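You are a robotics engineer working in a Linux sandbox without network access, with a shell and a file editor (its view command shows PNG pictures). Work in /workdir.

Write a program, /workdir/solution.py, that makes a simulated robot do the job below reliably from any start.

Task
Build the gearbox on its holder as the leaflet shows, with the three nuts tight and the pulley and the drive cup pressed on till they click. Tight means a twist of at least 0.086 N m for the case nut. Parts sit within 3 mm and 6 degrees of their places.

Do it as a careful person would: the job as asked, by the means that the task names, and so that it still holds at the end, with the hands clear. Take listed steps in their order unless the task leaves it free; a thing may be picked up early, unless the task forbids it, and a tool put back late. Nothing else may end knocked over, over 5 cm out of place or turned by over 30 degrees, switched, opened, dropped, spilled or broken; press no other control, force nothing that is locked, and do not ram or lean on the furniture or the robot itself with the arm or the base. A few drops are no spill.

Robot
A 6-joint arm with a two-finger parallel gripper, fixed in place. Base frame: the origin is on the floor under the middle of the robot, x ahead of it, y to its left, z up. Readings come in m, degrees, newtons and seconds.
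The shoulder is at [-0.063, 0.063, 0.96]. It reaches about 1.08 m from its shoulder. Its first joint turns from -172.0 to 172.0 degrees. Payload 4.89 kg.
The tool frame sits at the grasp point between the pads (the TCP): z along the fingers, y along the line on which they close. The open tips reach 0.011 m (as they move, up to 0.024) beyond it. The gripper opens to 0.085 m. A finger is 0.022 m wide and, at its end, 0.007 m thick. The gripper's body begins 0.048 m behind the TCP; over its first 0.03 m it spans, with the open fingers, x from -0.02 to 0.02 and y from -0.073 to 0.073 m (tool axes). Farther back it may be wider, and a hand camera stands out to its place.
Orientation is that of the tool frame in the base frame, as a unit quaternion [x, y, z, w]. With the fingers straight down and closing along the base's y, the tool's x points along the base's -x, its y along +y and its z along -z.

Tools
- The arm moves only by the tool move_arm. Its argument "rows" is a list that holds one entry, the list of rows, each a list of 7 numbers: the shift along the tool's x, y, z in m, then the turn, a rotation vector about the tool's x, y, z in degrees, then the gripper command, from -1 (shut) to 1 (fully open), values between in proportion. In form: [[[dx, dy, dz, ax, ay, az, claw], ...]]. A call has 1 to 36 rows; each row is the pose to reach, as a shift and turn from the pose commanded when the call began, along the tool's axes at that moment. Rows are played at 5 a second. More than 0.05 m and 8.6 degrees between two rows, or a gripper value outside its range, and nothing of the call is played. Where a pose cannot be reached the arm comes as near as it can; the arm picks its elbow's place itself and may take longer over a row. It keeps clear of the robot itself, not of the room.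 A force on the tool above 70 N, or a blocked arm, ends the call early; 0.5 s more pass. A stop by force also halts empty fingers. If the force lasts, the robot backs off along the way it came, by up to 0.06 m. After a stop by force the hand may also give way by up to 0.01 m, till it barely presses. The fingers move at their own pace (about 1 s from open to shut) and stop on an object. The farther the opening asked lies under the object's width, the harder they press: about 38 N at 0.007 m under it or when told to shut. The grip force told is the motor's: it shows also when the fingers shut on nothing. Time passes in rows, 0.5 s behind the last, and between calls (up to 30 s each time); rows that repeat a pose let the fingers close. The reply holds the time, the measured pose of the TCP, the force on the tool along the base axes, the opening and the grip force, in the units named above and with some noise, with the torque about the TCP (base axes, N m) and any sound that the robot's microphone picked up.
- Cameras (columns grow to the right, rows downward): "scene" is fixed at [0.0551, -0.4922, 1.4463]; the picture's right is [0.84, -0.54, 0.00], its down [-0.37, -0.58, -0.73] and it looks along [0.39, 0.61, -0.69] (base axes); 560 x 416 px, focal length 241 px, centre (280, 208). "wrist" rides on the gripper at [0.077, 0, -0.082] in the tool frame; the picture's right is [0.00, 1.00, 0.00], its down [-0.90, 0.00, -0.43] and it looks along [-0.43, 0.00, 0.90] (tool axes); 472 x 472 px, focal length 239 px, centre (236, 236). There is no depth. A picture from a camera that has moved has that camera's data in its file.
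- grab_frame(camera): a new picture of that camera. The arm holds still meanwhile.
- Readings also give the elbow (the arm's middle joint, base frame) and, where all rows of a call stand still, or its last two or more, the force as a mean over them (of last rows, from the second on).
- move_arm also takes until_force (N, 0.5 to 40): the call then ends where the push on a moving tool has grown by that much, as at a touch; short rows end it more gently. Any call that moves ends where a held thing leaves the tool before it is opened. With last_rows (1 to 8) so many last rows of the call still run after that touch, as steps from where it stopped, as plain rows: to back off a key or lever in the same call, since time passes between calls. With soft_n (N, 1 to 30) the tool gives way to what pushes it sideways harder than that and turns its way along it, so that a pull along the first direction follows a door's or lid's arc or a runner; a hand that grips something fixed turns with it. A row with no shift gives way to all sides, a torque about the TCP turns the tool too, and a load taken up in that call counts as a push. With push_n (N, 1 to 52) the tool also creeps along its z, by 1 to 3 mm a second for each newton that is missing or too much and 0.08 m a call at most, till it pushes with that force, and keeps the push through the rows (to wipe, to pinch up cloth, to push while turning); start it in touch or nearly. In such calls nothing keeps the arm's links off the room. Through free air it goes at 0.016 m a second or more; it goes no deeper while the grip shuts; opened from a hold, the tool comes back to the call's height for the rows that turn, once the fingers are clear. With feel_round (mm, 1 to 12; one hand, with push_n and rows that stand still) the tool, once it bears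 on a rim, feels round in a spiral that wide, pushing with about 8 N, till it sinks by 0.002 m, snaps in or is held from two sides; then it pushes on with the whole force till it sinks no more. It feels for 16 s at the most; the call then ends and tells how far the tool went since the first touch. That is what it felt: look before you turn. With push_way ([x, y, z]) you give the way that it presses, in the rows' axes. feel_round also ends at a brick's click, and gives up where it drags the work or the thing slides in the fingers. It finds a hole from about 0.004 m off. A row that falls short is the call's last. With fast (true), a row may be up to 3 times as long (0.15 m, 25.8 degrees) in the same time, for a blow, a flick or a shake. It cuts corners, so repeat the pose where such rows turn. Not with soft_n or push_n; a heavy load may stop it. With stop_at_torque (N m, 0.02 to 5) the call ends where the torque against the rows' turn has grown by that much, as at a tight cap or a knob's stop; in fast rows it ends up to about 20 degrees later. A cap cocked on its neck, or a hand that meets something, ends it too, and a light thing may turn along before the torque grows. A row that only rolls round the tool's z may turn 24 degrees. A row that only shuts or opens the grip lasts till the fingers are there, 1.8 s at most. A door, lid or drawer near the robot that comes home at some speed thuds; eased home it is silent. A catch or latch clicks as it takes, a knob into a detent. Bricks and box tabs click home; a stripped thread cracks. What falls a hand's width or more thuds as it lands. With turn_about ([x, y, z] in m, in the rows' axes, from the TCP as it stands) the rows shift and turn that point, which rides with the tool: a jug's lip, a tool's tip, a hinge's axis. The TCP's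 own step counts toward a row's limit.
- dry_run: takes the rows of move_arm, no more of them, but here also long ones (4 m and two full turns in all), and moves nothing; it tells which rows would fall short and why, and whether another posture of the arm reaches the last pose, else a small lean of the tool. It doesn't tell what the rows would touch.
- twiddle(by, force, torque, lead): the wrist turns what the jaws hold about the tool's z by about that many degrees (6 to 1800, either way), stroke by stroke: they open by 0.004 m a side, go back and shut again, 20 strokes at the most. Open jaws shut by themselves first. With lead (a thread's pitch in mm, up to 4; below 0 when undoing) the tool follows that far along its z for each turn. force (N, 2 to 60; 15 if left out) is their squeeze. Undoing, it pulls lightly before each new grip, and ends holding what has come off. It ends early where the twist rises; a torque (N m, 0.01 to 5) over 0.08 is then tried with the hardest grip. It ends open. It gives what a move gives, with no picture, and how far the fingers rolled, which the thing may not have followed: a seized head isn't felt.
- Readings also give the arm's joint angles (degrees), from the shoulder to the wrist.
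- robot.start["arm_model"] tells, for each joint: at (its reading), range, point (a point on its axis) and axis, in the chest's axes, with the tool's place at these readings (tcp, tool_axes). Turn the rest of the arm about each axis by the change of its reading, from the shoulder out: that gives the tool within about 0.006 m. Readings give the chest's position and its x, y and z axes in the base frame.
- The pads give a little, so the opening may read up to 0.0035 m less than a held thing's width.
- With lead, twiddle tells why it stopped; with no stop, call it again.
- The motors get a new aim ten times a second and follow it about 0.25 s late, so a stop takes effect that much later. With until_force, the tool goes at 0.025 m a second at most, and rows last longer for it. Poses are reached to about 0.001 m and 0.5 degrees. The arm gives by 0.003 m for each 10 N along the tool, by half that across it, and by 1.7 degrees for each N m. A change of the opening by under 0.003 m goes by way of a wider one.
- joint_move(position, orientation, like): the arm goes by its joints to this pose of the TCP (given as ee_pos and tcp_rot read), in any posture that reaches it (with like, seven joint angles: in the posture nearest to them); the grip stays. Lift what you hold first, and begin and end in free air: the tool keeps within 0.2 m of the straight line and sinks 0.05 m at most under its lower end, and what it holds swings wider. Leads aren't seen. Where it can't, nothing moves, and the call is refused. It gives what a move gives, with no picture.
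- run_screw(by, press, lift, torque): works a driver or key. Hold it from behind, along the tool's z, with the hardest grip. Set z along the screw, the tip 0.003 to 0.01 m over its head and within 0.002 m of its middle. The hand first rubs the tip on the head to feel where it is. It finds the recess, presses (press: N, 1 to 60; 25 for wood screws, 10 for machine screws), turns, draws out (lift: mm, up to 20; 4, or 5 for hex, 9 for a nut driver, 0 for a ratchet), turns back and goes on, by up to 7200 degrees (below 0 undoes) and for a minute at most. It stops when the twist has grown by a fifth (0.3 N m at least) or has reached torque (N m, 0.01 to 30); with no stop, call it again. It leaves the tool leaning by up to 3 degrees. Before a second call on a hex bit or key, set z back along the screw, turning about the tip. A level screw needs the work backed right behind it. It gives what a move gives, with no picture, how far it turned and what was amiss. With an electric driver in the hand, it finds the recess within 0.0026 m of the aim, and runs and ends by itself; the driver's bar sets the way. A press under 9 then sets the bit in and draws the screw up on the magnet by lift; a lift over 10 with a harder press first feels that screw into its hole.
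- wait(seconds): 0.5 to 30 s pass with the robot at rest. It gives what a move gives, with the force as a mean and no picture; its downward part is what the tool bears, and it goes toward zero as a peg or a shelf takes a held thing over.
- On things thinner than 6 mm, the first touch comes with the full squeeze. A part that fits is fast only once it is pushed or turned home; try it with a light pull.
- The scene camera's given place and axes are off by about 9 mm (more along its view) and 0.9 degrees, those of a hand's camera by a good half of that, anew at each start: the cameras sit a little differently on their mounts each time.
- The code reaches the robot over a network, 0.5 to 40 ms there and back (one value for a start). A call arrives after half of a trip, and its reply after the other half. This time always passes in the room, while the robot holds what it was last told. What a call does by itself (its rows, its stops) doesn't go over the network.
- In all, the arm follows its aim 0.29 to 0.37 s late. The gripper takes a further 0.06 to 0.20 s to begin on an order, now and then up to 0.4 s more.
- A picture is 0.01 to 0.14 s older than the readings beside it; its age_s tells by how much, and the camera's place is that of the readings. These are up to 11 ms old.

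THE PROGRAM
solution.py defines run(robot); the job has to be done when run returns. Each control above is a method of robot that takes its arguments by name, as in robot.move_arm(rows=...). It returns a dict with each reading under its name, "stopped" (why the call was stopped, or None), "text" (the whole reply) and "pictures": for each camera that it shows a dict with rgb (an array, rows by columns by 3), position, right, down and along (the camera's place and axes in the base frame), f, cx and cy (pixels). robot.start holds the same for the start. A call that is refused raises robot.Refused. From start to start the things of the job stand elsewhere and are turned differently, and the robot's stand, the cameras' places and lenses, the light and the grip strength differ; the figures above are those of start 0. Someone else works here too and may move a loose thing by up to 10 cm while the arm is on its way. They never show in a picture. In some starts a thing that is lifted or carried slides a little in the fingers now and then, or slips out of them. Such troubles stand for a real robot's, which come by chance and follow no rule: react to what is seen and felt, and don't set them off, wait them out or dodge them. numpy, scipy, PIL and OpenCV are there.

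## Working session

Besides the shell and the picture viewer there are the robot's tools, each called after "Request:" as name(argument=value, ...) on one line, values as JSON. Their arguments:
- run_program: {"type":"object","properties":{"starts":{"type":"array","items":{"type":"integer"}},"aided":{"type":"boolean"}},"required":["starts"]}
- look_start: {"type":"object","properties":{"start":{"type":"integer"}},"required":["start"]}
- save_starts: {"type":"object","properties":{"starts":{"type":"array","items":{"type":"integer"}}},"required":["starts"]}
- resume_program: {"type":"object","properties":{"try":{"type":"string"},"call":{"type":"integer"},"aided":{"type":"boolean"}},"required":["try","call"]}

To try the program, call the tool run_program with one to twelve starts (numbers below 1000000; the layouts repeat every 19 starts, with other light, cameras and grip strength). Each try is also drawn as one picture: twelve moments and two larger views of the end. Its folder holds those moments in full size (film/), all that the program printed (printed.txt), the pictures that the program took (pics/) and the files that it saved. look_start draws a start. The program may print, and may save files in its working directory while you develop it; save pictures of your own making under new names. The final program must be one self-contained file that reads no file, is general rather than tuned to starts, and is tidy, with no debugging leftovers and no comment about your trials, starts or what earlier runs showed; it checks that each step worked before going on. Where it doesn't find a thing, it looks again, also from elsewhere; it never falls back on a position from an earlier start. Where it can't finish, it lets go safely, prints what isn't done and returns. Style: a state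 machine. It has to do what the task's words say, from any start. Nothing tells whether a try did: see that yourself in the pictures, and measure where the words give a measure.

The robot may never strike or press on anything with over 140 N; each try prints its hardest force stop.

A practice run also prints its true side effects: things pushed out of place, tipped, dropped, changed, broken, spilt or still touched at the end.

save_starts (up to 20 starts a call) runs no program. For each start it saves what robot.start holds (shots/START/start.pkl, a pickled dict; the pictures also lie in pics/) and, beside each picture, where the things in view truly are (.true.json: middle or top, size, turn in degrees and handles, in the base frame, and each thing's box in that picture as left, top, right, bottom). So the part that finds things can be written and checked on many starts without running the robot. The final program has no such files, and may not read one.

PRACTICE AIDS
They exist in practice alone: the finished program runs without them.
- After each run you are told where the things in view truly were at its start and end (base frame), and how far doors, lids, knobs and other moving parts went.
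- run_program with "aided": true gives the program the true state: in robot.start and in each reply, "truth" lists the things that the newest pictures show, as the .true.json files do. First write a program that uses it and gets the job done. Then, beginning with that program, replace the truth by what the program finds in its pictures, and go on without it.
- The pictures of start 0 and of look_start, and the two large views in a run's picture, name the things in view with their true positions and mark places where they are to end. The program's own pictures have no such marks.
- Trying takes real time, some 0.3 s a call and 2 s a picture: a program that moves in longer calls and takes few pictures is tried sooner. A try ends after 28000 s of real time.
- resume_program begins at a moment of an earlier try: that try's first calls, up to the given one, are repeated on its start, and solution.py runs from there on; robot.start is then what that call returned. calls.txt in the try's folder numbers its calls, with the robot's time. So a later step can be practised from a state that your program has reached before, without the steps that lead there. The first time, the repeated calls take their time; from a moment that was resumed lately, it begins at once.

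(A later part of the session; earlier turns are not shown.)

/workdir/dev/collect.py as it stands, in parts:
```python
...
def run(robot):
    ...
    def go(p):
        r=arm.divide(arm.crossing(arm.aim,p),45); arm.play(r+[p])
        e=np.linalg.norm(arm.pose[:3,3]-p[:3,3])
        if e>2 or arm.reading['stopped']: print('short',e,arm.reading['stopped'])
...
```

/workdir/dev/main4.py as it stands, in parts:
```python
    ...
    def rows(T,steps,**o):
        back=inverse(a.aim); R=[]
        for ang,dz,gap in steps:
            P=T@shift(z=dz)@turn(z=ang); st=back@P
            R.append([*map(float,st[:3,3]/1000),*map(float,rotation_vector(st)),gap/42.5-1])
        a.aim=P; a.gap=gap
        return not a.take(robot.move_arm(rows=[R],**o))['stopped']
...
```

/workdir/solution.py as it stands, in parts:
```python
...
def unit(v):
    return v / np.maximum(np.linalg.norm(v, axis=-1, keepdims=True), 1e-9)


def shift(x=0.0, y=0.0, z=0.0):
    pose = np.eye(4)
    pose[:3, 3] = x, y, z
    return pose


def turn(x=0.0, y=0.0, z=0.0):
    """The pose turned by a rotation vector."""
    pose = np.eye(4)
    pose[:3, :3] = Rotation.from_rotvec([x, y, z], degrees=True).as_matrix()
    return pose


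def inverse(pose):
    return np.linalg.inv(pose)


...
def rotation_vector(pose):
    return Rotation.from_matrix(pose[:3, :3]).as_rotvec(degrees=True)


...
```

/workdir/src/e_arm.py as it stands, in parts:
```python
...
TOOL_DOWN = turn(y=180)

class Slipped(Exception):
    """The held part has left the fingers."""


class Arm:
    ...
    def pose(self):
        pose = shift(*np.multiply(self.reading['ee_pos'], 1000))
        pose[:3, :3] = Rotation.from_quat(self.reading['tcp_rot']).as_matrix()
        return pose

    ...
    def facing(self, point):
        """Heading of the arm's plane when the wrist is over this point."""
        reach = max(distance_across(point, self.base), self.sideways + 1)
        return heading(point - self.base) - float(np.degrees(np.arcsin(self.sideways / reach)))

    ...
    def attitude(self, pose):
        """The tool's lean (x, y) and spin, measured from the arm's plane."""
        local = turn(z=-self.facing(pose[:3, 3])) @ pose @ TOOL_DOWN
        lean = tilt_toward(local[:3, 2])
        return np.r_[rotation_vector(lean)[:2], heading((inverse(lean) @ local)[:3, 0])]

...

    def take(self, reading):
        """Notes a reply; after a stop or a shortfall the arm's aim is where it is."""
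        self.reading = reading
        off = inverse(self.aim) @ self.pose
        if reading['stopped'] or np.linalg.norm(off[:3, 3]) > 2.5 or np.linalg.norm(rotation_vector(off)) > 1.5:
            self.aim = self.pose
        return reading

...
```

View /tmp/m.png

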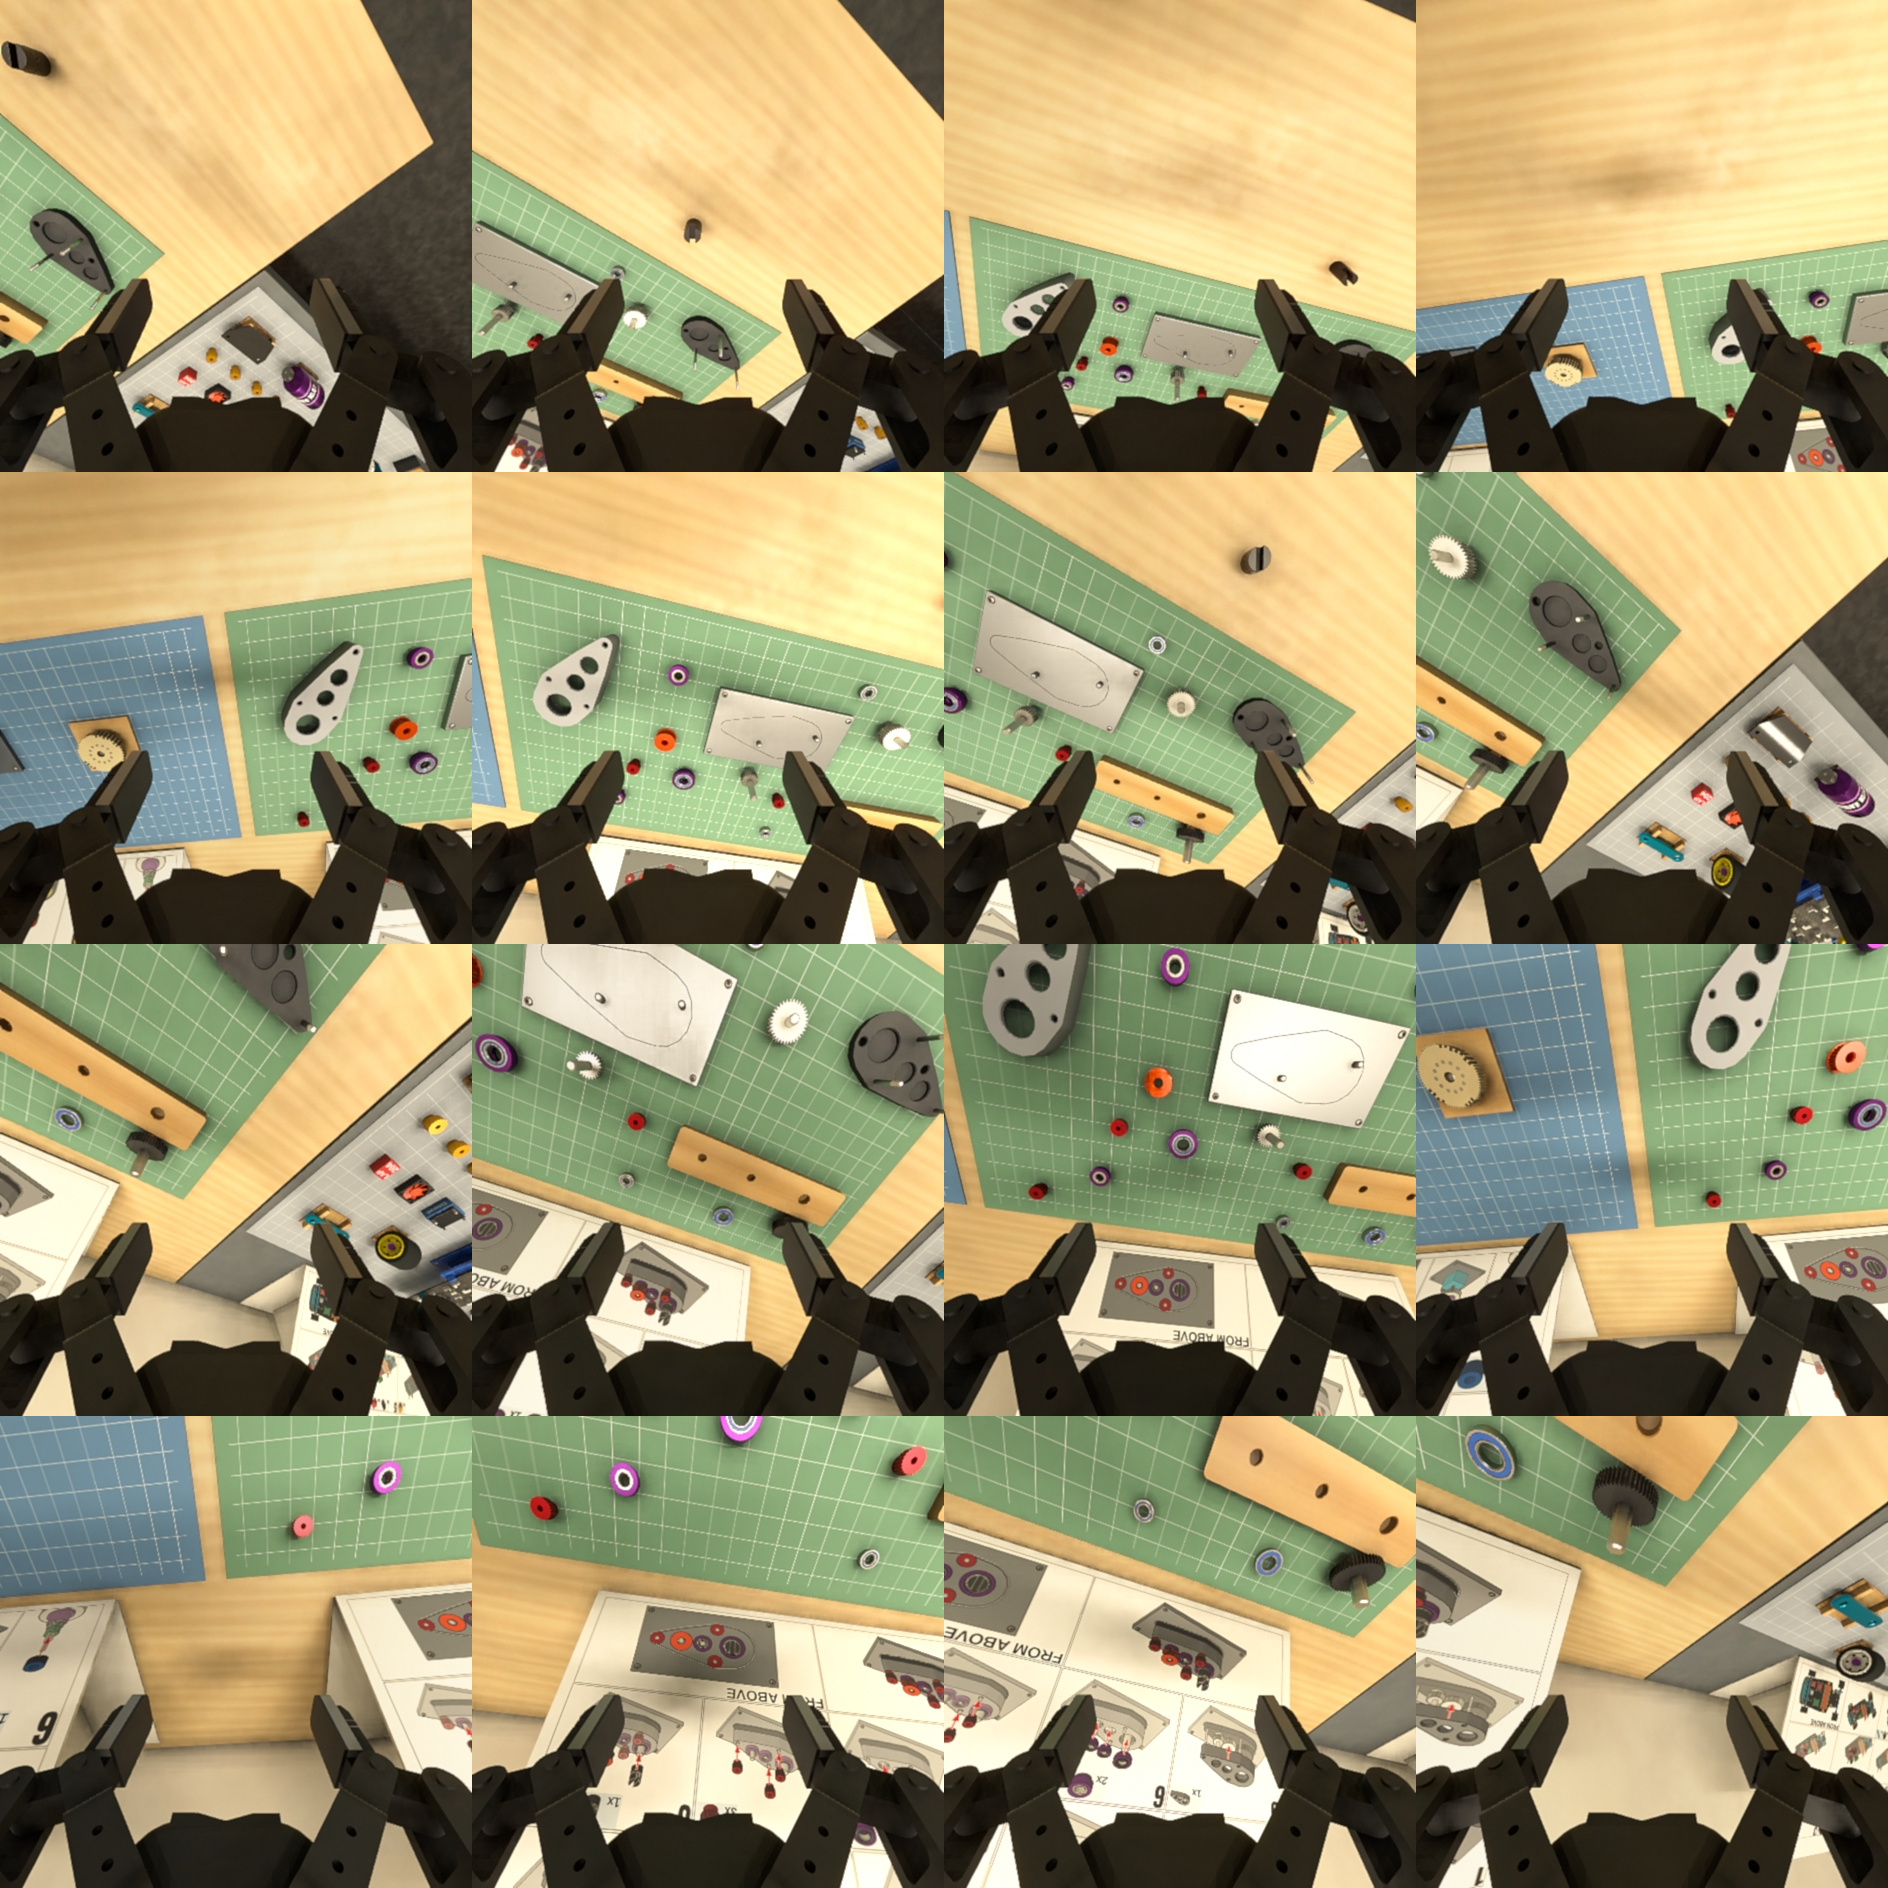

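```bash
cd /workdir; python3 - <<'E'
s=open('src/e_arm.py').read()
i=s.index('    def take(self, reading):')
s=s[:i]+'''    def row(self, pose, gap):
        step = inverse(self.aim) @ pose
        return [*map(float, step[:3, 3] / 1000), *map(float, rotation_vector(step)), float(gap) / 42.5 - 1]

    def call(self, poses, gaps, **options):
        """One call of move_arm; true if it ran to its end."""
        start, end = self.aim, poses[-1]
        self.reading = self.robot.move_arm(rows=[[self.row(*row) for row in zip(poses, gaps)]], **options)
        stop = self.reading['stopped']
        self.aim, self.gap = end, gaps[-1]
        if stop and "row's line" in stop:
            way = unit(end[:3, 3] - start[:3, 3])
            self.aim = shift(*(way * ((self.pose - end)[:3, 3] @ way))) @ end
        elif stop or np.linalg.norm((self.pose - end)[:3, 3]) > 10:
            self.aim = self.pose
        return not stop

    def play(self, poses, **options):
        """Plays one row for each pose, in as many calls as that takes; true if nothing stopped it."""
        while poses:
            turned = [np.linalg.norm(rotation_vector(inverse(self.aim) @ pose)) > 160 for pose in poses[:36]]
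            count = max(1, (turned + [True]).index(True))
            if not self.call(poses[:count], [self.gap] * count, **options):
                return False
            poses = poses[count:]
        return True

    def glide(self, poses):
        """Plays the poses and eases into the last, which the arm would otherwise miss by some mm."""
        last_step = straight([self.aim, *poses][-2], poses[-1])
        return self.play(poses[:-1] + [last_step(share) for share in (0.55, 0.82, 0.94, 0.98, 1, 1)])

    def crossing(self, start, end):
        """The way between two poses, as a function of 0..1, that keeps the wrist within its range."""
        a, b = (np.r_[pose[:3, 3], self.attitude(pose)] for pose in (start, end))

        def way(share):
            *point, lean_x, lean_y, spin = a + share * (b - a)
            return shift(*point) @ turn(z=self.facing(np.array(point))) @ turn(lean_x, lean_y) @ turn(z=spin) @ TOOL_DOWN
        return way

    def move(self, pose, pace=20.0):
        """Goes straight to the pose."""
        return self.glide(divide(straight(self.aim, pose), pace))

    def touch(self, pose, force, pace=1.5):
        """Goes straight toward the pose, and stops where the push has grown by force; true if it did."""
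        return not self.play(divide(straight(self.aim, pose), pace), until_force=force)

    def settle(self, pose, within=0.3):
        """Trims the aim till the tool is measured at the pose."""
        for _ in range(8):
            error = pose[:3, 3] - self.pose[:3, 3]
            if np.hypot(*error[:2]) < within and abs(error[2]) < 2 * within:
                break
            self.play([shift(*(0.7 * error)) @ self.aim])

    def grip(self, gap):
        self.gap = float(np.clip(gap, 0, 85))
        self.play([self.aim] * 2)

    def wait(self, seconds=0.5):
        self.reading = self.robot.wait(seconds=seconds)
'''
s=s.replace('''class Slipped(Exception):
    """The held part has left the fingers."""
''','''def straight(start, end):
    """The straight way between two poses, as a function of 0..1."""
    move, vector = end[:3, 3] - start[:3, 3], rotation_vector(inverse(start) @ end)
    return lambda share: shift(*(share * move)) @ start @ turn(*(share * vector))


def divide(way, pace):
    """Poses along a way, at most pace apart and turned little enough to be rows."""
    probes = [way(share) for share in np.linspace(0, 1, 9)]
    steps = [inverse(a) @ b for a, b in zip(probes, probes[1:])]
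    count = 8 * max(max(np.linalg.norm(s[:3, 3]) / pace, np.linalg.norm(rotation_vector(s)) / 7.5) for s in steps)
    count = max(1, int(np.ceil(count - 0.01)))
    return [way(k / count) for k in range(1, count + 1)]
''')
open('src/e_arm.py','w').write(s)
c=open('dev/collect.py').read()
c=c.replace("r=arm.divide(arm.crossing(arm.aim,p),45); arm.play(r+[p])","arm.glide(divide(arm.crossing(arm.aim,p),45))")
open('dev/collect.py','w').write(c)
E
cat src/[a-y]_*.py dev/collect.py > solution.py; python3 -c "exec(open('solution.py').read())"; df -h /workdir | tail -1
```

```text
/dev/vda        252G  1.8G   80G   3% /
```

Request:
run_program(starts=[1,3,4,6,7,8,9,10,12,14,16,17], aided=true)

```text
start 1: the program ran to its end; ended at 71 s after 44 calls; force stops 0; side effects: none; picture: runs/014_start1/film.png
truly, at the start (base frame, m): lower gear case middle [0.497, 0.528, 0.762], turned -5.0 degrees; upper gear case middle [0.6, 0.009, 0.753], turned 171.0 degrees; large ball bearing middle [0.677, 0.2, 0.745], turned 100.0 degrees; differential gear middle [0.661, 0.277, 0.765], turned 98.0 degrees; large bearing carrier middle [0.369, 0.334, 0.746], turned -156.0 degrees; small ball bearing middle [0.729, 0.501, 0.745], turned 105.0 degrees; idler gear middle [0.669, 0.118, 0.758], turned 77.0 degrees; small bearing carrier middle [0.735, 0.365, 0.748], turned -23.0 degrees; small ball bearing middle [0.601, 0.499, 0.745], turned 137.0 degrees; top shaft middle [0.506, 0.319, 0.765], turned 179.0 degrees; case nut middle [0.529, 0.175, 0.75], turned -87.0 degrees; case nut middle [0.722, 0.144, 0.75], turned -153.0 degrees; case nut middle [0.722, 0.306, 0.75], turned 167.0 degrees; belt pulley middle [0.446, 0.29, 0.746], turned 100.0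 degrees; drive cup middle [0.608, 0.151, 0.755], turned -105.0 degrees; pod plate middle [0.482, 0.77, 0.755], turned -90.0 degrees
truly, at the end (base frame, m): lower gear case middle [0.497, 0.528, 0.762], turned -5.0 degrees; upper gear case middle [0.6, 0.009, 0.753], turned 171.0 degrees; differential gear middle [0.69, 0.338, 0.764], turned 102.0 degrees; large bearing carrier middle [0.369, 0.334, 0.746], turned -156.0 degrees; small ball bearing middle [0.729, 0.501, 0.745], turned 105.0 degrees; idler gear middle [0.669, 0.118, 0.758], turned 77.0 degrees; belt pulley middle [0.446, 0.29, 0.746], turned 100.0 degrees; drive cup middle [0.608, 0.151, 0.755], turned -105.0 degrees; bumper plate middle [0.703, 0.79, 0.756], turned -90.0 degrees; leaflet middle [0.899, 0.335, 0.873], turned -89.0 degrees; narrow foam wheel middle [0.75, 0.895, 0.767], turned 180.0 degrees; wide foam wheel middle [0.672, 0.895, 0.767], turned 180.0 degrees; pod plate middle [0.482, 0.77, 0.755], turned -90.0 degrees; speed controller middle [0.599, 0.895, 0.754], turned -90.0 degrees; brushless motor middle [0.479, 0.872, 0.762], turned -90.0 degrees
[583.72567741 319.71593064 750.        ] -89.99999999999999 0.5524011254310608

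start 3: the program ran to its end; ended at 74 s after 44 calls; force stops 0; side effects: none; picture: runs/014_start3/film.png
truly, at the start (base frame, m): lower gear case middle [0.604, 0.583, 0.762], turned 47.0 degrees; upper gear case middle [0.723, 0.235, 0.753], turned 75.0 degrees; large ball bearing middle [0.625, 0.243, 0.745], turned -41.0 degrees; differential gear middle [0.842, 0.647, 0.765], turned 76.0 degrees; large bearing carrier middle [0.836, 0.478, 0.748], turned 158.0 degrees; small ball bearing middle [0.608, 0.385, 0.745], turned -146.0 degrees; idler gear middle [0.831, 0.274, 0.758], turned 139.0 degrees; small bearing carrier middle [0.771, 0.335, 0.748], turned -114.0 degrees; small ball bearing middle [0.7, 0.549, 0.745], turned 161.0 degrees; top shaft middle [0.782, 0.387, 0.765], turned -80.0 degrees; small bearing carrier middle [0.785, 0.116, 0.748], turned 53.0 degrees; case nut middle [0.507, 0.403, 0.748], turned 119.0 degrees; case nut middle [0.854, 0.589, 0.75], turned 15.0 degrees; case nut middle [0.632, 0.194, 0.75], turned 162.0 degrees; belt pulley middle [0.541, 0.346, 0.746], turned -14.0 degrees; drive cup middle [0.807, 0.211, 0.755], turned -139.0 degrees
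truly, at the end (base frame, m): lower gear case middle [0.604, 0.583, 0.762], turned 47.0 degrees; upper gear case middle [0.723, 0.235, 0.753], turned 75.0 degrees; differential gear middle [0.842, 0.647, 0.765], turned 76.0 degrees; large bearing carrier middle [0.836, 0.478, 0.748], turned 158.0 degrees; idler gear middle [0.831, 0.274, 0.758], turned 139.0 degrees; small bearing carrier middle [0.771, 0.335, 0.748], turned -114.0 degrees; top shaft middle [0.782, 0.387, 0.765], turned -80.0 degrees; case nut middle [0.507, 0.403, 0.748], turned 119.0 degrees; case nut middle [0.854, 0.589, 0.75], turned 15.0 degrees; belt pulley middle [0.541, 0.346, 0.746], turned -14.0 degrees; drive cup middle [0.807, 0.211, 0.755], turned -139.0 degrees; bumper plate middle [0.803, 0.84, 0.756], turned -90.0 degrees; lap transponder middle [0.699, 0.815, 0.749], turned -90.0 degrees; thumb nut middle [0.641, 0.806, 0.75], turned -90.0 degrees; cooling fan middle [0.699, 0.878, 0.747], turned -90.0 degrees; thumb nut middle [0.641, 0.854, 0.75], turned -90.0 degrees
[679.64425083 360.48557875 750.        ] -89.99999999999999 0.5663443207740784

start 4: the program ran to its end; ended at 72 s after 44 calls; force stops 0; side effects: none; picture: runs/014_start4/film.png
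truly, at the start (base frame, m): lower gear case middle [0.55, 0.32, 0.762], turned 48.0 degrees; upper gear case middle [0.547, 0.017, 0.752], turned 11.0 degrees; large ball bearing middle [0.574, 0.437, 0.745], turned -22.0 degrees; differential gear middle [0.699, 0.391, 0.765], turned 179.0 degrees; large bearing carrier middle [0.77, 0.176, 0.748], turned -9.0 degrees; idler gear middle [0.522, 0.462, 0.756], turned 56.0 degrees; small bearing carrier middle [0.72, -0.016, 0.748], turned -100.0 degrees; top shaft middle [0.63, 0.198, 0.765], turned 77.0 degrees; small bearing carrier middle [0.758, 0.024, 0.748], turned 104.0 degrees; case nut middle [0.802, -0.011, 0.75], turned -140.0 degrees; case nut middle [0.647, -0.097, 0.748], turned 110.0 degrees; belt pulley middle [0.669, 0.089, 0.748], turned -83.0 degrees; drive cup middle [0.658, 0.037, 0.755], turned -56.0 degrees
truly, at the end (base frame, m): lower gear case middle [0.55, 0.32, 0.762], turned 48.0 degrees; upper gear case middle [0.547, 0.017, 0.752], turned 11.0 degrees; differential gear middle [0.699, 0.391, 0.765], turned 179.0 degrees; large bearing carrier middle [0.77, 0.176, 0.748], turned -9.0 degrees; idler gear middle [0.522, 0.462, 0.756], turned 56.0 degrees; small bearing carrier middle [0.72, -0.016, 0.748], turned -100.0 degrees; small ball bearing middle [0.839, 0.343, 0.745], turned 40.0 degrees; top shaft middle [0.63, 0.198, 0.765], turned 77.0 degrees; small bearing carrier middle [0.758, 0.024, 0.748], turned 104.0 degrees; case nut middle [0.802, -0.011, 0.75], turned -140.0 degrees; case nut middle [0.647, -0.097, 0.748], turned 110.0 degrees; belt pulley middle [0.669, 0.089, 0.748], turned -83.0 degrees; drive cup middle [0.658, 0.037, 0.755], turned -56.0 degrees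; bumper plate middle [0.803, 0.69, 0.756], turned -90.0 degrees; leaflet middle [0.989, 0.21, 0.873], turned -90.0 degrees; narrow foam wheel middle [0.85, 0.795, 0.767], turned 180.0 degrees
[687.43673467 216.26944921 750.        ] -89.99999999999999 0.576525092124939

start 6: the program ran to its end; ended at 73 s after 44 calls; force stops 0; side effects: none; picture: runs/014_start6/film.png
truly, at the start (base frame, m): lower gear case middle [0.458, 0.238, 0.76], turned 11.0 degrees; upper gear case middle [0.686, 0.092, 0.753], turned 147.0 degrees; large ball bearing middle [0.389, 0.424, 0.743], turned -4.0 degrees; differential gear middle [0.571, 0.451, 0.765], turned -177.0 degrees; large bearing carrier middle [0.787, 0.385, 0.748], turned -168.0 degrees; small ball bearing middle [0.728, 0.302, 0.745], turned 33.0 degrees; idler gear middle [0.668, 0.431, 0.758], turned 67.0 degrees; small bearing carrier middle [0.429, 0.066, 0.746], turned -27.0 degrees; small ball bearing middle [0.574, 0.593, 0.745], turned 46.0 degrees; top shaft middle [0.682, 0.499, 0.765], turned 56.0 degrees; small bearing carrier middle [0.564, 0.338, 0.748], turned -33.0 degrees; case nut middle [0.773, 0.229, 0.75], turned 17.0 degrees; case nut middle [0.58, 0.516, 0.75], turned -31.0 degrees; case nut middle [0.811, 0.465, 0.75], turned 68.0 degrees; belt pulley middle [0.491, 0.392, 0.746], turned 15.0 degrees
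truly, at the end (base frame, m): lower gear case middle [0.458, 0.238, 0.76], turned 11.0 degrees; upper gear case middle [0.686, 0.092, 0.753], turned 147.0 degrees; differential gear middle [0.571, 0.451, 0.765], turned -177.0 degrees; case nut middle [0.811, 0.465, 0.75], turned 68.0 degrees; bumper plate middle [0.753, 0.79, 0.756], turned -90.0 degrees; narrow foam wheel middle [0.8, 0.895, 0.767], turned 180.0 degrees; leaflet middle [0.944, 0.288, 0.873], turned -89.0 degrees; pod plate middle [0.532, 0.77, 0.755], turned -90.0 degrees
[636. 316. 750.] -89.99999999999999 0.5594580173492432

start 7: the program ran to its end; ended at 74 s after 44 calls; force stops 0; side effects: none; picture: runs/014_start7/film.png
truly, at the start (base frame, m): lower gear case middle [0.556, -0.471, 0.763], turned -136.0 degrees; upper gear case middle [0.214, -0.948, 0.753], turned -143.0 degrees; large ball bearing middle [0.228, -0.741, 0.745], turned -55.0 degrees; differential gear middle [0.442, -0.734, 0.765], turned 153.0 degrees; large bearing carrier middle [0.372, -0.573, 0.748], turned 14.0 degrees; small ball bearing middle [0.302, -0.65, 0.745], turned 24.0 degrees; idler gear middle [0.6, -0.688, 0.758], turned 106.0 degrees; small bearing carrier middle [0.374, -0.783, 0.748], turned 104.0 degrees; small ball bearing middle [0.275, -0.578, 0.743], turned -123.0 degrees; top shaft middle [0.331, -0.601, 0.765], turned 41.0 degrees; small bearing carrier middle [0.209, -0.575, 0.746], turned -114.0 degrees; case nut middle [0.372, -0.411, 0.748], turned -143.0 degrees; case nut middle [0.315, -0.494, 0.748], turned 148.0 degrees; case nut middle [0.446, -0.489, 0.75], turned 56.0 degrees; belt pulley middle [0.339, -0.832, 0.748], turned 172.0 degrees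; drive cup middle [0.278, -0.846, 0.755], turned -78.0 degrees
truly, at the end (base frame, m): lower gear case middle [0.556, -0.471, 0.763], turned -136.0 degrees; upper gear case middle [0.214, -0.948, 0.753], turned -143.0 degrees; large ball bearing middle [0.228, -0.741, 0.745], turned -55.0 degrees; differential gear middle [0.442, -0.734, 0.765], turned 153.0 degrees; large bearing carrier middle [0.372, -0.573, 0.748], turned 14.0 degrees; small ball bearing middle [0.302, -0.65, 0.745], turned 24.0 degrees; idler gear middle [0.6, -0.688, 0.758], turned 106.0 degrees; small bearing carrier middle [0.374, -0.783, 0.748], turned 104.0 degrees; small ball bearing middle [0.275, -0.578, 0.743], turned -123.0 degrees; top shaft middle [0.331, -0.601, 0.765], turned 41.0 degrees; small bearing carrier middle [0.209, -0.575, 0.746], turned -114.0 degrees; case nut middle [0.372, -0.411, 0.748], turned -143.0 degrees; case nut middle [0.315, -0.494, 0.748], turned 148.0 degrees; case nut middle [0.446, -0.489, 0.75], turned 56.0 degrees; belt pulley middle [0.339, -0.832, 0.748], turned 172.0 degrees; drive cup middle [0.278, -0.846, 0.755], turned -78.0 degrees
[ 337.37085987 -691.51115994  750.        ] -136.0 0.5178182721138

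start 8: the program ran to its end; ended at 74 s after 44 calls; force stops 0; side effects: none; picture: runs/014_start8/film.png
truly, at the start (base frame, m): lower gear case middle [0.455, 0.259, 0.762], turned 91.0 degrees; upper gear case middle [0.564, 0.099, 0.753], turned 169.0 degrees; large ball bearing middle [0.384, 0.481, 0.743], turned -95.0 degrees; differential gear middle [0.348, 0.367, 0.763], turned 114.0 degrees; large bearing carrier middle [0.604, 0.201, 0.748], turned 72.0 degrees; small ball bearing middle [0.744, 0.449, 0.745], turned -145.0 degrees; idler gear middle [0.533, 0.464, 0.758], turned 34.0 degrees; small bearing carrier middle [0.353, 0.159, 0.746], turned 137.0 degrees; top shaft middle [0.596, 0.42, 0.765], turned 32.0 degrees; small bearing carrier middle [0.454, 0.435, 0.746], turned -140.0 degrees; case nut middle [0.514, 0.191, 0.75], turned -135.0 degrees; case nut middle [0.657, 0.19, 0.75], turned -14.0 degrees; case nut middle [0.636, 0.531, 0.75], turned 14.0 degrees; belt pulley middle [0.716, 0.294, 0.748], turned 39.0 degrees; drive cup middle [0.711, 0.249, 0.755], turned 138.0 degrees; stripped gear middle [0.598, -0.145, 0.759], turned -90.0 degrees
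truly, at the end (base frame, m): lower gear case middle [0.455, 0.259, 0.762], turned 91.0 degrees; upper gear case middle [0.564, 0.099, 0.753], turned 169.0 degrees; large ball bearing middle [0.384, 0.481, 0.743], turned -95.0 degrees; differential gear middle [0.348, 0.367, 0.763], turned 114.0 degrees; large bearing carrier middle [0.604, 0.201, 0.748], turned 72.0 degrees; small ball bearing middle [0.744, 0.449, 0.745], turned -145.0 degrees; idler gear middle [0.533, 0.464, 0.758], turned 34.0 degrees; top shaft middle [0.596, 0.42, 0.765], turned 32.0 degrees; small bearing carrier middle [0.454, 0.435, 0.746], turned -140.0 degrees; case nut middle [0.636, 0.531, 0.75], turned 14.0 degrees; belt pulley middle [0.716, 0.294, 0.748], turned 39.0 degrees; drive cup middle [0.711, 0.249, 0.755], turned 138.0 degrees; bumper plate middle [0.703, 0.79, 0.756], turned -90.0 degrees; leaflet middle [0.889, 0.31, 0.873], turned -90.0 degrees; narrow foam wheel middle [0.75, 0.895, 0.767], turned -180.0 degrees
[583.65708622 311.57570217 750.        ] -89.99999999999999 0.5536069273948669

start 9: the program ran to its end; ended at 74 s after 44 calls; force stops 0; side effects: none; picture: runs/014_start9/film.png
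truly, at the start (base frame, m): lower gear case middle [0.4, 0.385, 0.76], turned -106.0 degrees; upper gear case middle [0.612, 0.177, 0.753], turned 14.0 degrees; large ball bearing middle [0.772, 0.438, 0.745], turned 97.0 degrees; differential gear middle [0.695, 0.609, 0.764], turned -176.0 degrees; large bearing carrier middle [0.495, 0.346, 0.746], turned -57.0 degrees; idler gear middle [0.756, 0.33, 0.758], turned -107.0 degrees; small bearing carrier middle [0.647, 0.501, 0.748], turned -114.0 degrees; small ball bearing middle [0.785, 0.621, 0.745], turned -53.0 degrees; top shaft middle [0.793, 0.515, 0.765], turned -171.0 degrees; small bearing carrier middle [0.629, 0.096, 0.748], turned 91.0 degrees; case nut middle [0.494, 0.608, 0.748], turned 73.0 degrees; case nut middle [0.796, 0.552, 0.75], turned 163.0 degrees; belt pulley middle [0.749, 0.269, 0.748], turned -176.0 degrees; drive cup middle [0.485, 0.268, 0.753], turned -133.0 degrees
truly, at the end (base frame, m): lower gear case middle [0.4, 0.385, 0.76], turned -106.0 degrees; upper gear case middle [0.612, 0.177, 0.753], turned 14.0 degrees; differential gear middle [0.695, 0.609, 0.764], turned -176.0 degrees; small ball bearing middle [0.785, 0.621, 0.745], turned -53.0 degrees; top shaft middle [0.793, 0.515, 0.765], turned -171.0 degrees; case nut middle [0.796, 0.552, 0.75], turned 163.0 degrees; bumper plate middle [0.753, 0.84, 0.756], turned -90.0 degrees; narrow foam wheel middle [0.8, 0.945, 0.767], turned 180.0 degrees; leaflet middle [0.944, 0.311, 0.873], turned -90.0 degrees
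[628.28167501 364.00247941 750.        ] -89.99999999999999 0.5279929041862488

start 10: the program ran to its end; ended at 74 s after 44 calls; force stops 0; side effects: none; picture: runs/014_start10/film.png
truly, at the start (base frame, m): lower gear case middle [0.474, 0.513, 0.762], turned 171.0 degrees; upper gear case middle [0.505, 0.169, 0.753], turned 178.0 degrees; large ball bearing middle [0.655, 0.224, 0.745], turned -125.0 degrees; differential gear middle [0.781, 0.686, 0.765], turned -19.0 degrees; large bearing carrier middle [0.744, 0.347, 0.748], turned 135.0 degrees; idler gear middle [0.458, 0.41, 0.756], turned 42.0 degrees; small bearing carrier middle [0.705, 0.187, 0.748], turned 117.0 degrees; top shaft middle [0.761, 0.212, 0.765], turned 45.0 degrees; small bearing carrier middle [0.513, 0.417, 0.746], turned 135.0 degrees; case nut middle [0.494, 0.328, 0.748], turned 94.0 degrees; belt pulley middle [0.723, 0.455, 0.748], turned 156.0 degrees; drive cup middle [0.668, 0.591, 0.755], turned 86.0 degrees; stripped gear middle [0.648, -0.045, 0.759], turned -90.0 degrees; foam wheel middle [0.633, -0.21, 0.826], turned -90.0 degrees; new gear middle [0.633, -0.21, 0.796], turned -90.0 degrees
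truly, at the end (base frame, m): lower gear case middle [0.474, 0.513, 0.762], turned 171.0 degrees; large ball bearing middle [0.655, 0.224, 0.745], turned -125.0 degrees; differential gear middle [0.781, 0.686, 0.765], turned -19.0 degrees; large bearing carrier middle [0.744, 0.347, 0.748], turned 135.0 degrees; idler gear middle [0.458, 0.41, 0.756], turned 42.0 degrees; top shaft middle [0.761, 0.212, 0.765], turned 45.0 degrees; small bearing carrier middle [0.513, 0.417, 0.746], turned 135.0 degrees; case nut middle [0.797, 0.604, 0.75], turned -140.0 degrees; belt pulley middle [0.723, 0.455, 0.748], turned 156.0 degrees; drive cup middle [0.668, 0.591, 0.755], turned 86.0 degrees; bumper plate middle [0.753, 0.89, 0.756], turned -90.0 degrees; lap transponder middle [0.649, 0.865, 0.749], turned -90.0 degrees; thumb nut middle [0.591, 0.856, 0.75], turned -90.0 degrees; cooling fan middle [0.649, 0.928, 0.747], turned -90.0 degrees; narrow foam wheel middle [0.8, 0.995, 0.767], turned -180.0 degrees; thumb nut middle [0.591, 0.904, 0.75], turned -90.0 degrees
[635.79422644 411.57931459 750.        ] -88.99999999999999 0.4744562804698944

start 12: the program ran to its end; ended at 76 s after 44 calls; force stops 0; side effects: none; picture: runs/014_start12/film.png
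truly, at the start (base frame, m): lower gear case middle [0.543, 0.489, 0.762], turned 141.0 degrees; upper gear case middle [0.391, -0.005, 0.751], turned -36.0 degrees; large ball bearing middle [0.699, 0.506, 0.745], turned 156.0 degrees; differential gear middle [0.751, 0.418, 0.765], turned 106.0 degrees; large bearing carrier middle [0.647, -0.024, 0.748], turned 70.0 degrees; small ball bearing middle [0.403, 0.155, 0.743], turned -64.0 degrees; idler gear middle [0.647, 0.435, 0.758], turned 12.0 degrees; small bearing carrier middle [0.626, -0.101, 0.746], turned -169.0 degrees; small ball bearing middle [0.627, 0.31, 0.745], turned 41.0 degrees; top shaft middle [0.395, 0.369, 0.763], turned -90.0 degrees; small bearing carrier middle [0.647, 0.11, 0.748], turned -28.0 degrees; case nut middle [0.727, 0.143, 0.75], turned -143.0 degrees; case nut middle [0.529, 0.082, 0.75], turned -4.0 degrees; case nut middle [0.557, 0.386, 0.75], turned -134.0 degrees; belt pulley middle [0.401, 0.249, 0.746], turned 141.0 degrees; drive cup middle [0.672, 0.238, 0.755], turned -59.0 degrees
truly, at the end (base frame, m): lower gear case middle [0.543, 0.489, 0.762], turned 141.0 degrees; upper gear case middle [0.391, -0.005, 0.751], turned -36.0 degrees; large ball bearing middle [0.699, 0.506, 0.745], turned 156.0 degrees; differential gear middle [0.751, 0.418, 0.765], turned 106.0 degrees; large bearing carrier middle [0.647, -0.024, 0.748], turned 70.0 degrees; idler gear middle [0.647, 0.435, 0.758], turned 12.0 degrees; small bearing carrier middle [0.626, -0.101, 0.746], turned -169.0 degrees; top shaft middle [0.395, 0.369, 0.763], turned -90.0 degrees; small bearing carrier middle [0.647, 0.11, 0.748], turned -28.0 degrees; case nut middle [0.727, 0.143, 0.75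], turned -143.0 degrees; case nut middle [0.529, 0.082, 0.75], turned -4.0 degrees; belt pulley middle [0.401, 0.249, 0.746], turned 141.0 degrees; drive cup middle [0.672, 0.238, 0.755], turned -59.0 degrees; bumper plate middle [0.703, 0.69, 0.756], turned -90.0 degrees; narrow foam wheel middle [0.75, 0.795, 0.767], turned 180.0 degrees; leaflet middle [0.889, 0.201, 0.873], turned -91.0 degrees
[579.72567741 211.71593064 750.        ] -89.99999999999999 0.5506929755210876

start 14: the program ran to its end; ended at 76 s after 44 calls; force stops 0; side effects: none; picture: runs/014_start14/film.png
truly, at the start (base frame, m): lower gear case middle [0.297, -0.491, 0.76], turned 163.0 degrees; upper gear case middle [0.174, -0.621, 0.751], turned -148.0 degrees; large ball bearing middle [0.519, -0.555, 0.745], turned -109.0 degrees; differential gear middle [0.409, -0.786, 0.765], turned 156.0 degrees; idler gear middle [0.521, -0.425, 0.756], turned -81.0 degrees; case nut middle [0.409, -0.6, 0.75], turned 9.0 degrees; case nut middle [0.678, -0.548, 0.748], turned 172.0 degrees; case nut middle [0.481, -0.614, 0.75], turned -54.0 degrees; pod plate middle [0.603, -0.292, 0.755], turned -135.0 degrees; thumb nut middle [0.634, -0.343, 0.75], turned -135.0 degrees; brushless motor middle [0.673, -0.217, 0.762], turned -135.0 degrees; thumb nut middle [0.668, -0.309, 0.75], turned -135.0 degrees; thumb nut middle [0.702, -0.275, 0.75], turned -135.0 degrees; lap transponder middle [0.682, -0.378, 0.749], turned -135.0 degrees; thumb nut middle [0.736, -0.241, 0.75], turned -135.0 degrees
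truly, at the end (base frame, m): upper gear case middle [0.174, -0.621, 0.751], turned -148.0 degrees; case nut middle [0.678, -0.548, 0.748], turned 172.0 degrees; bumper plate middle [0.773, -0.433, 0.756], turned -135.0 degrees; leaflet middle [0.57, -0.9, 0.873], turned -135.0 degrees; narrow foam wheel middle [0.88, -0.392, 0.767], turned 135.0 degrees; cooling fan middle [0.726, -0.333, 0.747], turned -135.0 degrees; wide foam wheel middle [0.825, -0.337, 0.767], turned 135.0 degrees; speed controller middle [0.774, -0.286, 0.754], turned -135.0 degrees; pod plate middle [0.603, -0.292, 0.755], turned -135.0 degrees; brushless motor middle [0.673, -0.217, 0.762], turned -135.0 degrees
[ 357.16984974 -685.65329556  750.        ] -135.0 0.5047391057014465

start 16: the program ran to its end; ended at 73 s after 44 calls; force stops 0; side effects: none; picture: runs/014_start16/film.png
truly, at the start (base frame, m): lower gear case middle [0.486, 0.137, 0.762], turned -36.0 degrees; upper gear case middle [0.442, 0.299, 0.751], turned 77.0 degrees; large ball bearing middle [0.557, 0.362, 0.745], turned -108.0 degrees; differential gear middle [0.583, 0.356, 0.764], turned -84.0 degrees; large bearing carrier middle [0.691, 0.078, 0.748], turned 110.0 degrees; small ball bearing middle [0.494, 0.396, 0.743], turned 114.0 degrees; idler gear middle [0.71, 0.265, 0.758], turned 9.0 degrees; small bearing carrier middle [0.663, 0.148, 0.748], turned -147.0 degrees; small ball bearing middle [0.749, 0.209, 0.745], turned 165.0 degrees; top shaft middle [0.77, 0.172, 0.765], turned 5.0 degrees; small bearing carrier middle [0.776, 0.089, 0.748], turned 119.0 degrees; case nut middle [0.559, 0.236, 0.75], turned 124.0 degrees; case nut middle [0.679, 0.39, 0.75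], turned -4.0 degrees; case nut middle [0.456, 0.032, 0.748], turned -105.0 degrees; belt pulley middle [0.768, 0.293, 0.748], turned 27.0 degrees; drive cup middle [0.601, 0.01, 0.755], turned -178.0 degrees
truly, at the end (base frame, m): lower gear case middle [0.486, 0.137, 0.762], turned -36.0 degrees; upper gear case middle [0.442, 0.299, 0.751], turned 77.0 degrees; differential gear middle [0.583, 0.356, 0.764], turned -84.0 degrees; large bearing carrier middle [0.691, 0.078, 0.748], turned 110.0 degrees; idler gear middle [0.71, 0.265, 0.758], turned 9.0 degrees; top shaft middle [0.77, 0.172, 0.765], turned 5.0 degrees; drive cup middle [0.601, 0.01, 0.755], turned -178.0 degrees; bumper plate middle [0.753, 0.74, 0.756], turned -90.0 degrees; leaflet middle [0.945, 0.289, 0.873], turned -88.0 degrees; narrow foam wheel middle [0.8, 0.845, 0.767], turned 180.0 degrees; pod plate middle [0.532, 0.72, 0.755], turned -90.0 degrees
[635.72567741 260.28406936 750.        ] -89.99999999999999 0.5593580603599548

start 17: the program ran to its end; ended at 74 s after 44 calls; force stops 0; side effects: none; picture: runs/014_start17/film.png
truly, at the start (base frame, m): lower gear case middle [0.641, 0.514, 0.762], turned -112.0 degrees; upper gear case middle [0.768, 0.121, 0.753], turned -13.0 degrees; large ball bearing middle [0.456, 0.399, 0.743], turned -37.0 degrees; differential gear middle [0.668, 0.632, 0.765], turned -119.0 degrees; large bearing carrier middle [0.72, 0.216, 0.748], turned 27.0 degrees; small ball bearing middle [0.829, 0.31, 0.745], turned -65.0 degrees; idler gear middle [0.846, 0.218, 0.758], turned 63.0 degrees; small bearing carrier middle [0.654, 0.008, 0.748], turned 115.0 degrees; small ball bearing middle [0.492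, 0.539, 0.743], turned -122.0 degrees; top shaft middle [0.626, 0.238, 0.765], turned 169.0 degrees; small bearing carrier middle [0.767, 0.358, 0.748], turned -8.0 degrees; case nut middle [0.512, 0.199, 0.748], turned -3.0 degrees; case nut middle [0.518, 0.268, 0.748], turned -83.0 degrees; case nut middle [0.683, 0.151, 0.75], turned 173.0 degrees; belt pulley middle [0.864, 0.534, 0.748], turned 121.0 degrees; drive cup middle [0.847, 0.391, 0.755], turned 160.0 degrees
truly, at the end (base frame, m): lower gear case middle [0.641, 0.514, 0.762], turned -112.0 degrees; upper gear case middle [0.768, 0.121, 0.753], turned -13.0 degrees; large ball bearing middle [0.456, 0.399, 0.743], turned -37.0 degrees; differential gear middle [0.668, 0.632, 0.765], turned -119.0 degrees; large bearing carrier middle [0.72, 0.216, 0.748], turned 27.0 degrees; small ball bearing middle [0.492, 0.539, 0.743], turned -122.0 degrees; top shaft middle [0.626, 0.238, 0.765], turned 169.0 degrees; small bearing carrier middle [0.767, 0.358, 0.748], turned -8.0 degrees; case nut middle [0.518, 0.268, 0.748], turned -83.0 degrees; belt pulley middle [0.864, 0.534, 0.748], turned 121.0 degrees; drive cup middle [0.847, 0.391, 0.755], turned 160.0 degrees; bumper plate middle [0.803, 0.84, 0.756], turned -90.0 degrees; leaflet middle [0.995, 0.404, 0.873], turned -90.0 degrees; lap transponder middle [0.699, 0.815, 0.749], turned -90.0 degrees; thumb nut middle [0.641, 0.806, 0.75], turned -90.0 degrees; cooling fan middle [0.699, 0.878, 0.747], turned -90.0 degrees
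[688.0054826 360.3490056 750.       ] -89.99999999999999 0.535176157951355
short 2.3491607972316655 None
```

Request:
run_program(starts=[18,24,30,37], aided=true)

```text
start 18: the program ran to its end; ended at 72 s after 44 calls; force stops 0; side effects: none; picture: runs/015_start18/film.png
truly, at the start (base frame, m): lower gear case middle [0.187, 0.688, 0.762], turned 67.0 degrees; upper gear case middle [0.35, 0.373, 0.753], turned 3.0 degrees; idler gear middle [0.363, 0.541, 0.766], turned 59.0 degrees; small bearing carrier middle [0.469, 0.492, 0.748], turned -65.0 degrees; small bearing carrier middle [0.489, 0.545, 0.748], turned 27.0 degrees; case nut middle [0.419, 0.454, 0.75], turned 118.0 degrees; belt pulley middle [0.512, 0.399, 0.748], turned 175.0 degrees; drive cup middle [0.591, 0.522, 0.755], turned 171.0 degrees; stripped gear middle [0.667, 0.25, 0.759], turned -45.0 degrees; foam wheel middle [0.773, 0.122, 0.826], turned -45.0 degrees; new gear middle [0.773, 0.122, 0.796], turned -45.0 degrees
truly, at the end (base frame, m): lower gear case middle [0.187, 0.688, 0.762], turned 67.0 degrees; upper gear case middle [0.35, 0.373, 0.753], turned 3.0 degrees; differential gear middle [0.218, 0.846, 0.764], turned -132.0 degrees; small ball bearing middle [0.33, 0.79, 0.745], turned -159.0 degrees; idler gear middle [0.363, 0.541, 0.766], turned 59.0 degrees; belt pulley middle [0.512, 0.399, 0.748], turned 175.0 degrees; drive cup middle [0.591, 0.522, 0.755], turned 171.0 degrees; leaflet middle [0.504, 0.828, 0.873], turned -46.0 degrees; bumper plate middle [0.08, 0.985, 0.756], turned -45.0 degrees; narrow foam wheel middle [0.039, 1.092, 0.767], turned -135.0 degrees; wide foam wheel middle [-0.016, 1.037, 0.767],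 turned -135.0 degrees; pod plate middle [-0.062, 0.815, 0.755], turned -45.0 degrees; speed controller middle [-0.068, 0.986, 0.754], turned -45.0 degrees
[345.42276379 566.3110547  750.        ] -45.00000000000003 0.5595133304595947

start 24: the program ran to its end; ended at 71 s after 44 calls; force stops 0; side effects: none; picture: runs/015_start24/film.png
truly, at the start (base frame, m): lower gear case middle [0.55, 0.498, 0.762], turned 94.0 degrees; upper gear case middle [0.447, 0.198, 0.752], turned -138.0 degrees; large ball bearing middle [0.698, 0.325, 0.745], turned 42.0 degrees; differential gear middle [0.543, 0.352, 0.773], turned 47.0 degrees; large bearing carrier middle [0.417, 0.098, 0.746], turned -61.0 degrees; small ball bearing middle [0.365, 0.363, 0.743], turned -134.0 degrees; idler gear middle [0.398, 0.475, 0.756], turned 117.0 degrees; small bearing carrier middle [0.578, 0.146, 0.748], turned 125.0 degrees; small ball bearing middle [0.53, 0.35, 0.745], turned 73.0 degrees; top shaft middle [0.579, 0.282, 0.773], turned 45.0 degrees; small bearing carrier middle [0.646, 0.188, 0.748], turned -100.0 degrees; case nut middle [0.555, 0.412, 0.75], turned -165.0 degrees; case nut middle [0.438, 0.41, 0.748], turned -106.0 degrees; case nut middle [0.637, 0.112, 0.75], turned 109.0 degrees; belt pulley middle [0.693, 0.247, 0.748], turned 88.0 degrees; drive cup middle [0.513, 0.105, 0.755], turned -13.0 degrees
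truly, at the end (base frame, m): lower gear case middle [0.55, 0.498, 0.762], turned 94.0 degrees; upper gear case middle [0.447, 0.198, 0.752], turned -138.0 degrees; large ball bearing middle [0.698, 0.325, 0.745], turned 42.0 degrees; differential gear middle [0.543, 0.352, 0.773], turned 47.0 degrees; large bearing carrier middle [0.417, 0.098, 0.746], turned -61.0 degrees; small ball bearing middle [0.365, 0.363, 0.743], turned -134.0 degrees; idler gear middle [0.398, 0.475, 0.756], turned 117.0 degrees; small bearing carrier middle [0.578, 0.146, 0.748], turned 125.0 degrees; top shaft middle [0.579, 0.282, 0.773], turned 45.0 degrees; small bearing carrier middle [0.646, 0.188, 0.748], turned -100.0 degrees; case nut middle [0.555, 0.412, 0.75], turned -165.0 degrees; case nut middle [0.438, 0.41, 0.748], turned -106.0 degrees; belt pulley middle [0.693, 0.247, 0.748], turned 88.0 degrees; drive cup middle [0.513, 0.105, 0.755], turned -13.0 degrees; bumper plate middle [0.703, 0.79, 0.756], turned -90.0 degrees; lap transponder middle [0.599, 0.765, 0.749], turned -90.0 degrees
[588.00487338 312.27919597 750.        ] -89.99999999999999 0.5606880784034729

start 30: the program ran to its end; ended at 74 s after 44 calls; force stops 0; side effects: none; picture: runs/015_start30/film.png
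truly, at the start (base frame, m): lower gear case middle [0.445, -0.428, 0.762], turned -16.0 degrees; upper gear case middle [0.252, -0.733, 0.753], turned 133.0 degrees; large ball bearing middle [0.37, -0.722, 0.745], turned -59.0 degrees; differential gear middle [0.381, -0.641, 0.773], turned 79.0 degrees; small ball bearing middle [0.351, -0.331, 0.743], turned 94.0 degrees; idler gear middle [0.621, -0.496, 0.758], turned 122.0 degrees; small bearing carrier middle [0.309, -0.471, 0.746], turned -150.0 degrees; small ball bearing middle [0.645, -0.394, 0.743], turned 175.0 degrees; top shaft middle [0.538, -0.683, 0.765], turned -18.0 degrees; case nut middle [0.329, -0.687, 0.75], turned 80.0 degrees; belt pulley middle [0.446, -0.718, 0.748], turned 83.0 degrees; pod plate middle [0.674, -0.221, 0.755], turned -135.0 degrees; thumb nut middle [0.705, -0.272, 0.75], turned -135.0 degrees; lap transponder middle [0.752, -0.307, 0.749], turned -135.0 degrees
truly, at the end (base frame, m): lower gear case middle [0.445, -0.428, 0.762], turned -16.0 degrees; bumper plate middle [0.844, -0.363, 0.756], turned -135.0 degrees; leaflet middle [0.623, -0.841, 0.873], turned -135.0 degrees; narrow foam wheel middle [0.951, -0.322, 0.767], turned 135.0 degrees; cooling fan middle [0.797, -0.262, 0.747], turned -135.0 degrees; wide foam wheel middle [0.896, -0.267, 0.767], turned 135.0 degrees; pod plate middle [0.674, -0.221, 0.755], turned -135.0 degrees; speed controller middle [0.844, -0.215, 0.754], turned -135.0 degrees
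[ 414.18934457 -617.41881796  750.        ] -136.0 0.5247032046318054

start 37: the program ran to its end; ended at 72 s after 44 calls; force stops 0; side effects: none; picture: runs/015_start37/film.png
truly, at the start (base frame, m): lower gear case middle [0.187, 0.688, 0.762], turned 67.0 degrees; upper gear case middle [0.35, 0.373, 0.753], turned 3.0 degrees; large bearing carrier middle [0.223, 0.592, 0.748], turned 170.0 degrees; idler gear middle [0.363, 0.541, 0.766], turned 59.0 degrees; small bearing carrier middle [0.469, 0.492, 0.748], turned -65.0 degrees; small bearing carrier middle [0.489, 0.545, 0.748], turned 27.0 degrees; case nut middle [0.441, 0.599, 0.75], turned -135.0 degrees; case nut middle [0.419, 0.454, 0.75], turned 118.0 degrees; case nut middle [0.44, 0.684, 0.75], turned -24.0 degrees; belt pulley middle [0.512, 0.399, 0.748], turned 175.0 degrees; drive cup middle [0.591, 0.522, 0.755], turned 171.0 degrees; stripped gear middle [0.667, 0.25, 0.759], turned -45.0 degrees
truly, at the end (base frame, m): lower gear case middle [0.187, 0.688, 0.762], turned 67.0 degrees; upper gear case middle [0.35, 0.373, 0.753], turned 3.0 degrees; differential gear middle [0.218, 0.846, 0.764], turned -132.0 degrees; small ball bearing middle [0.33, 0.79, 0.745], turned -159.0 degrees; top shaft middle [0.39, 0.755, 0.765], turned 41.0 degrees; bumper plate middle [0.08, 0.985, 0.756], turned -45.0 degrees; leaflet middle [0.504, 0.828, 0.873], turned -46.0 degrees; narrow foam wheel middle [0.039, 1.092, 0.767], turned -135.0 degrees; wide foam wheel middle [-0.016, 1.037, 0.767], turned -135.0 degrees; brushless motor middle [-0.137, 0.885, 0.762], turned -45.0 degrees
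[333.50527577 574.50544074 750.        ] -46.000000000000036 0.5301443338394165
```

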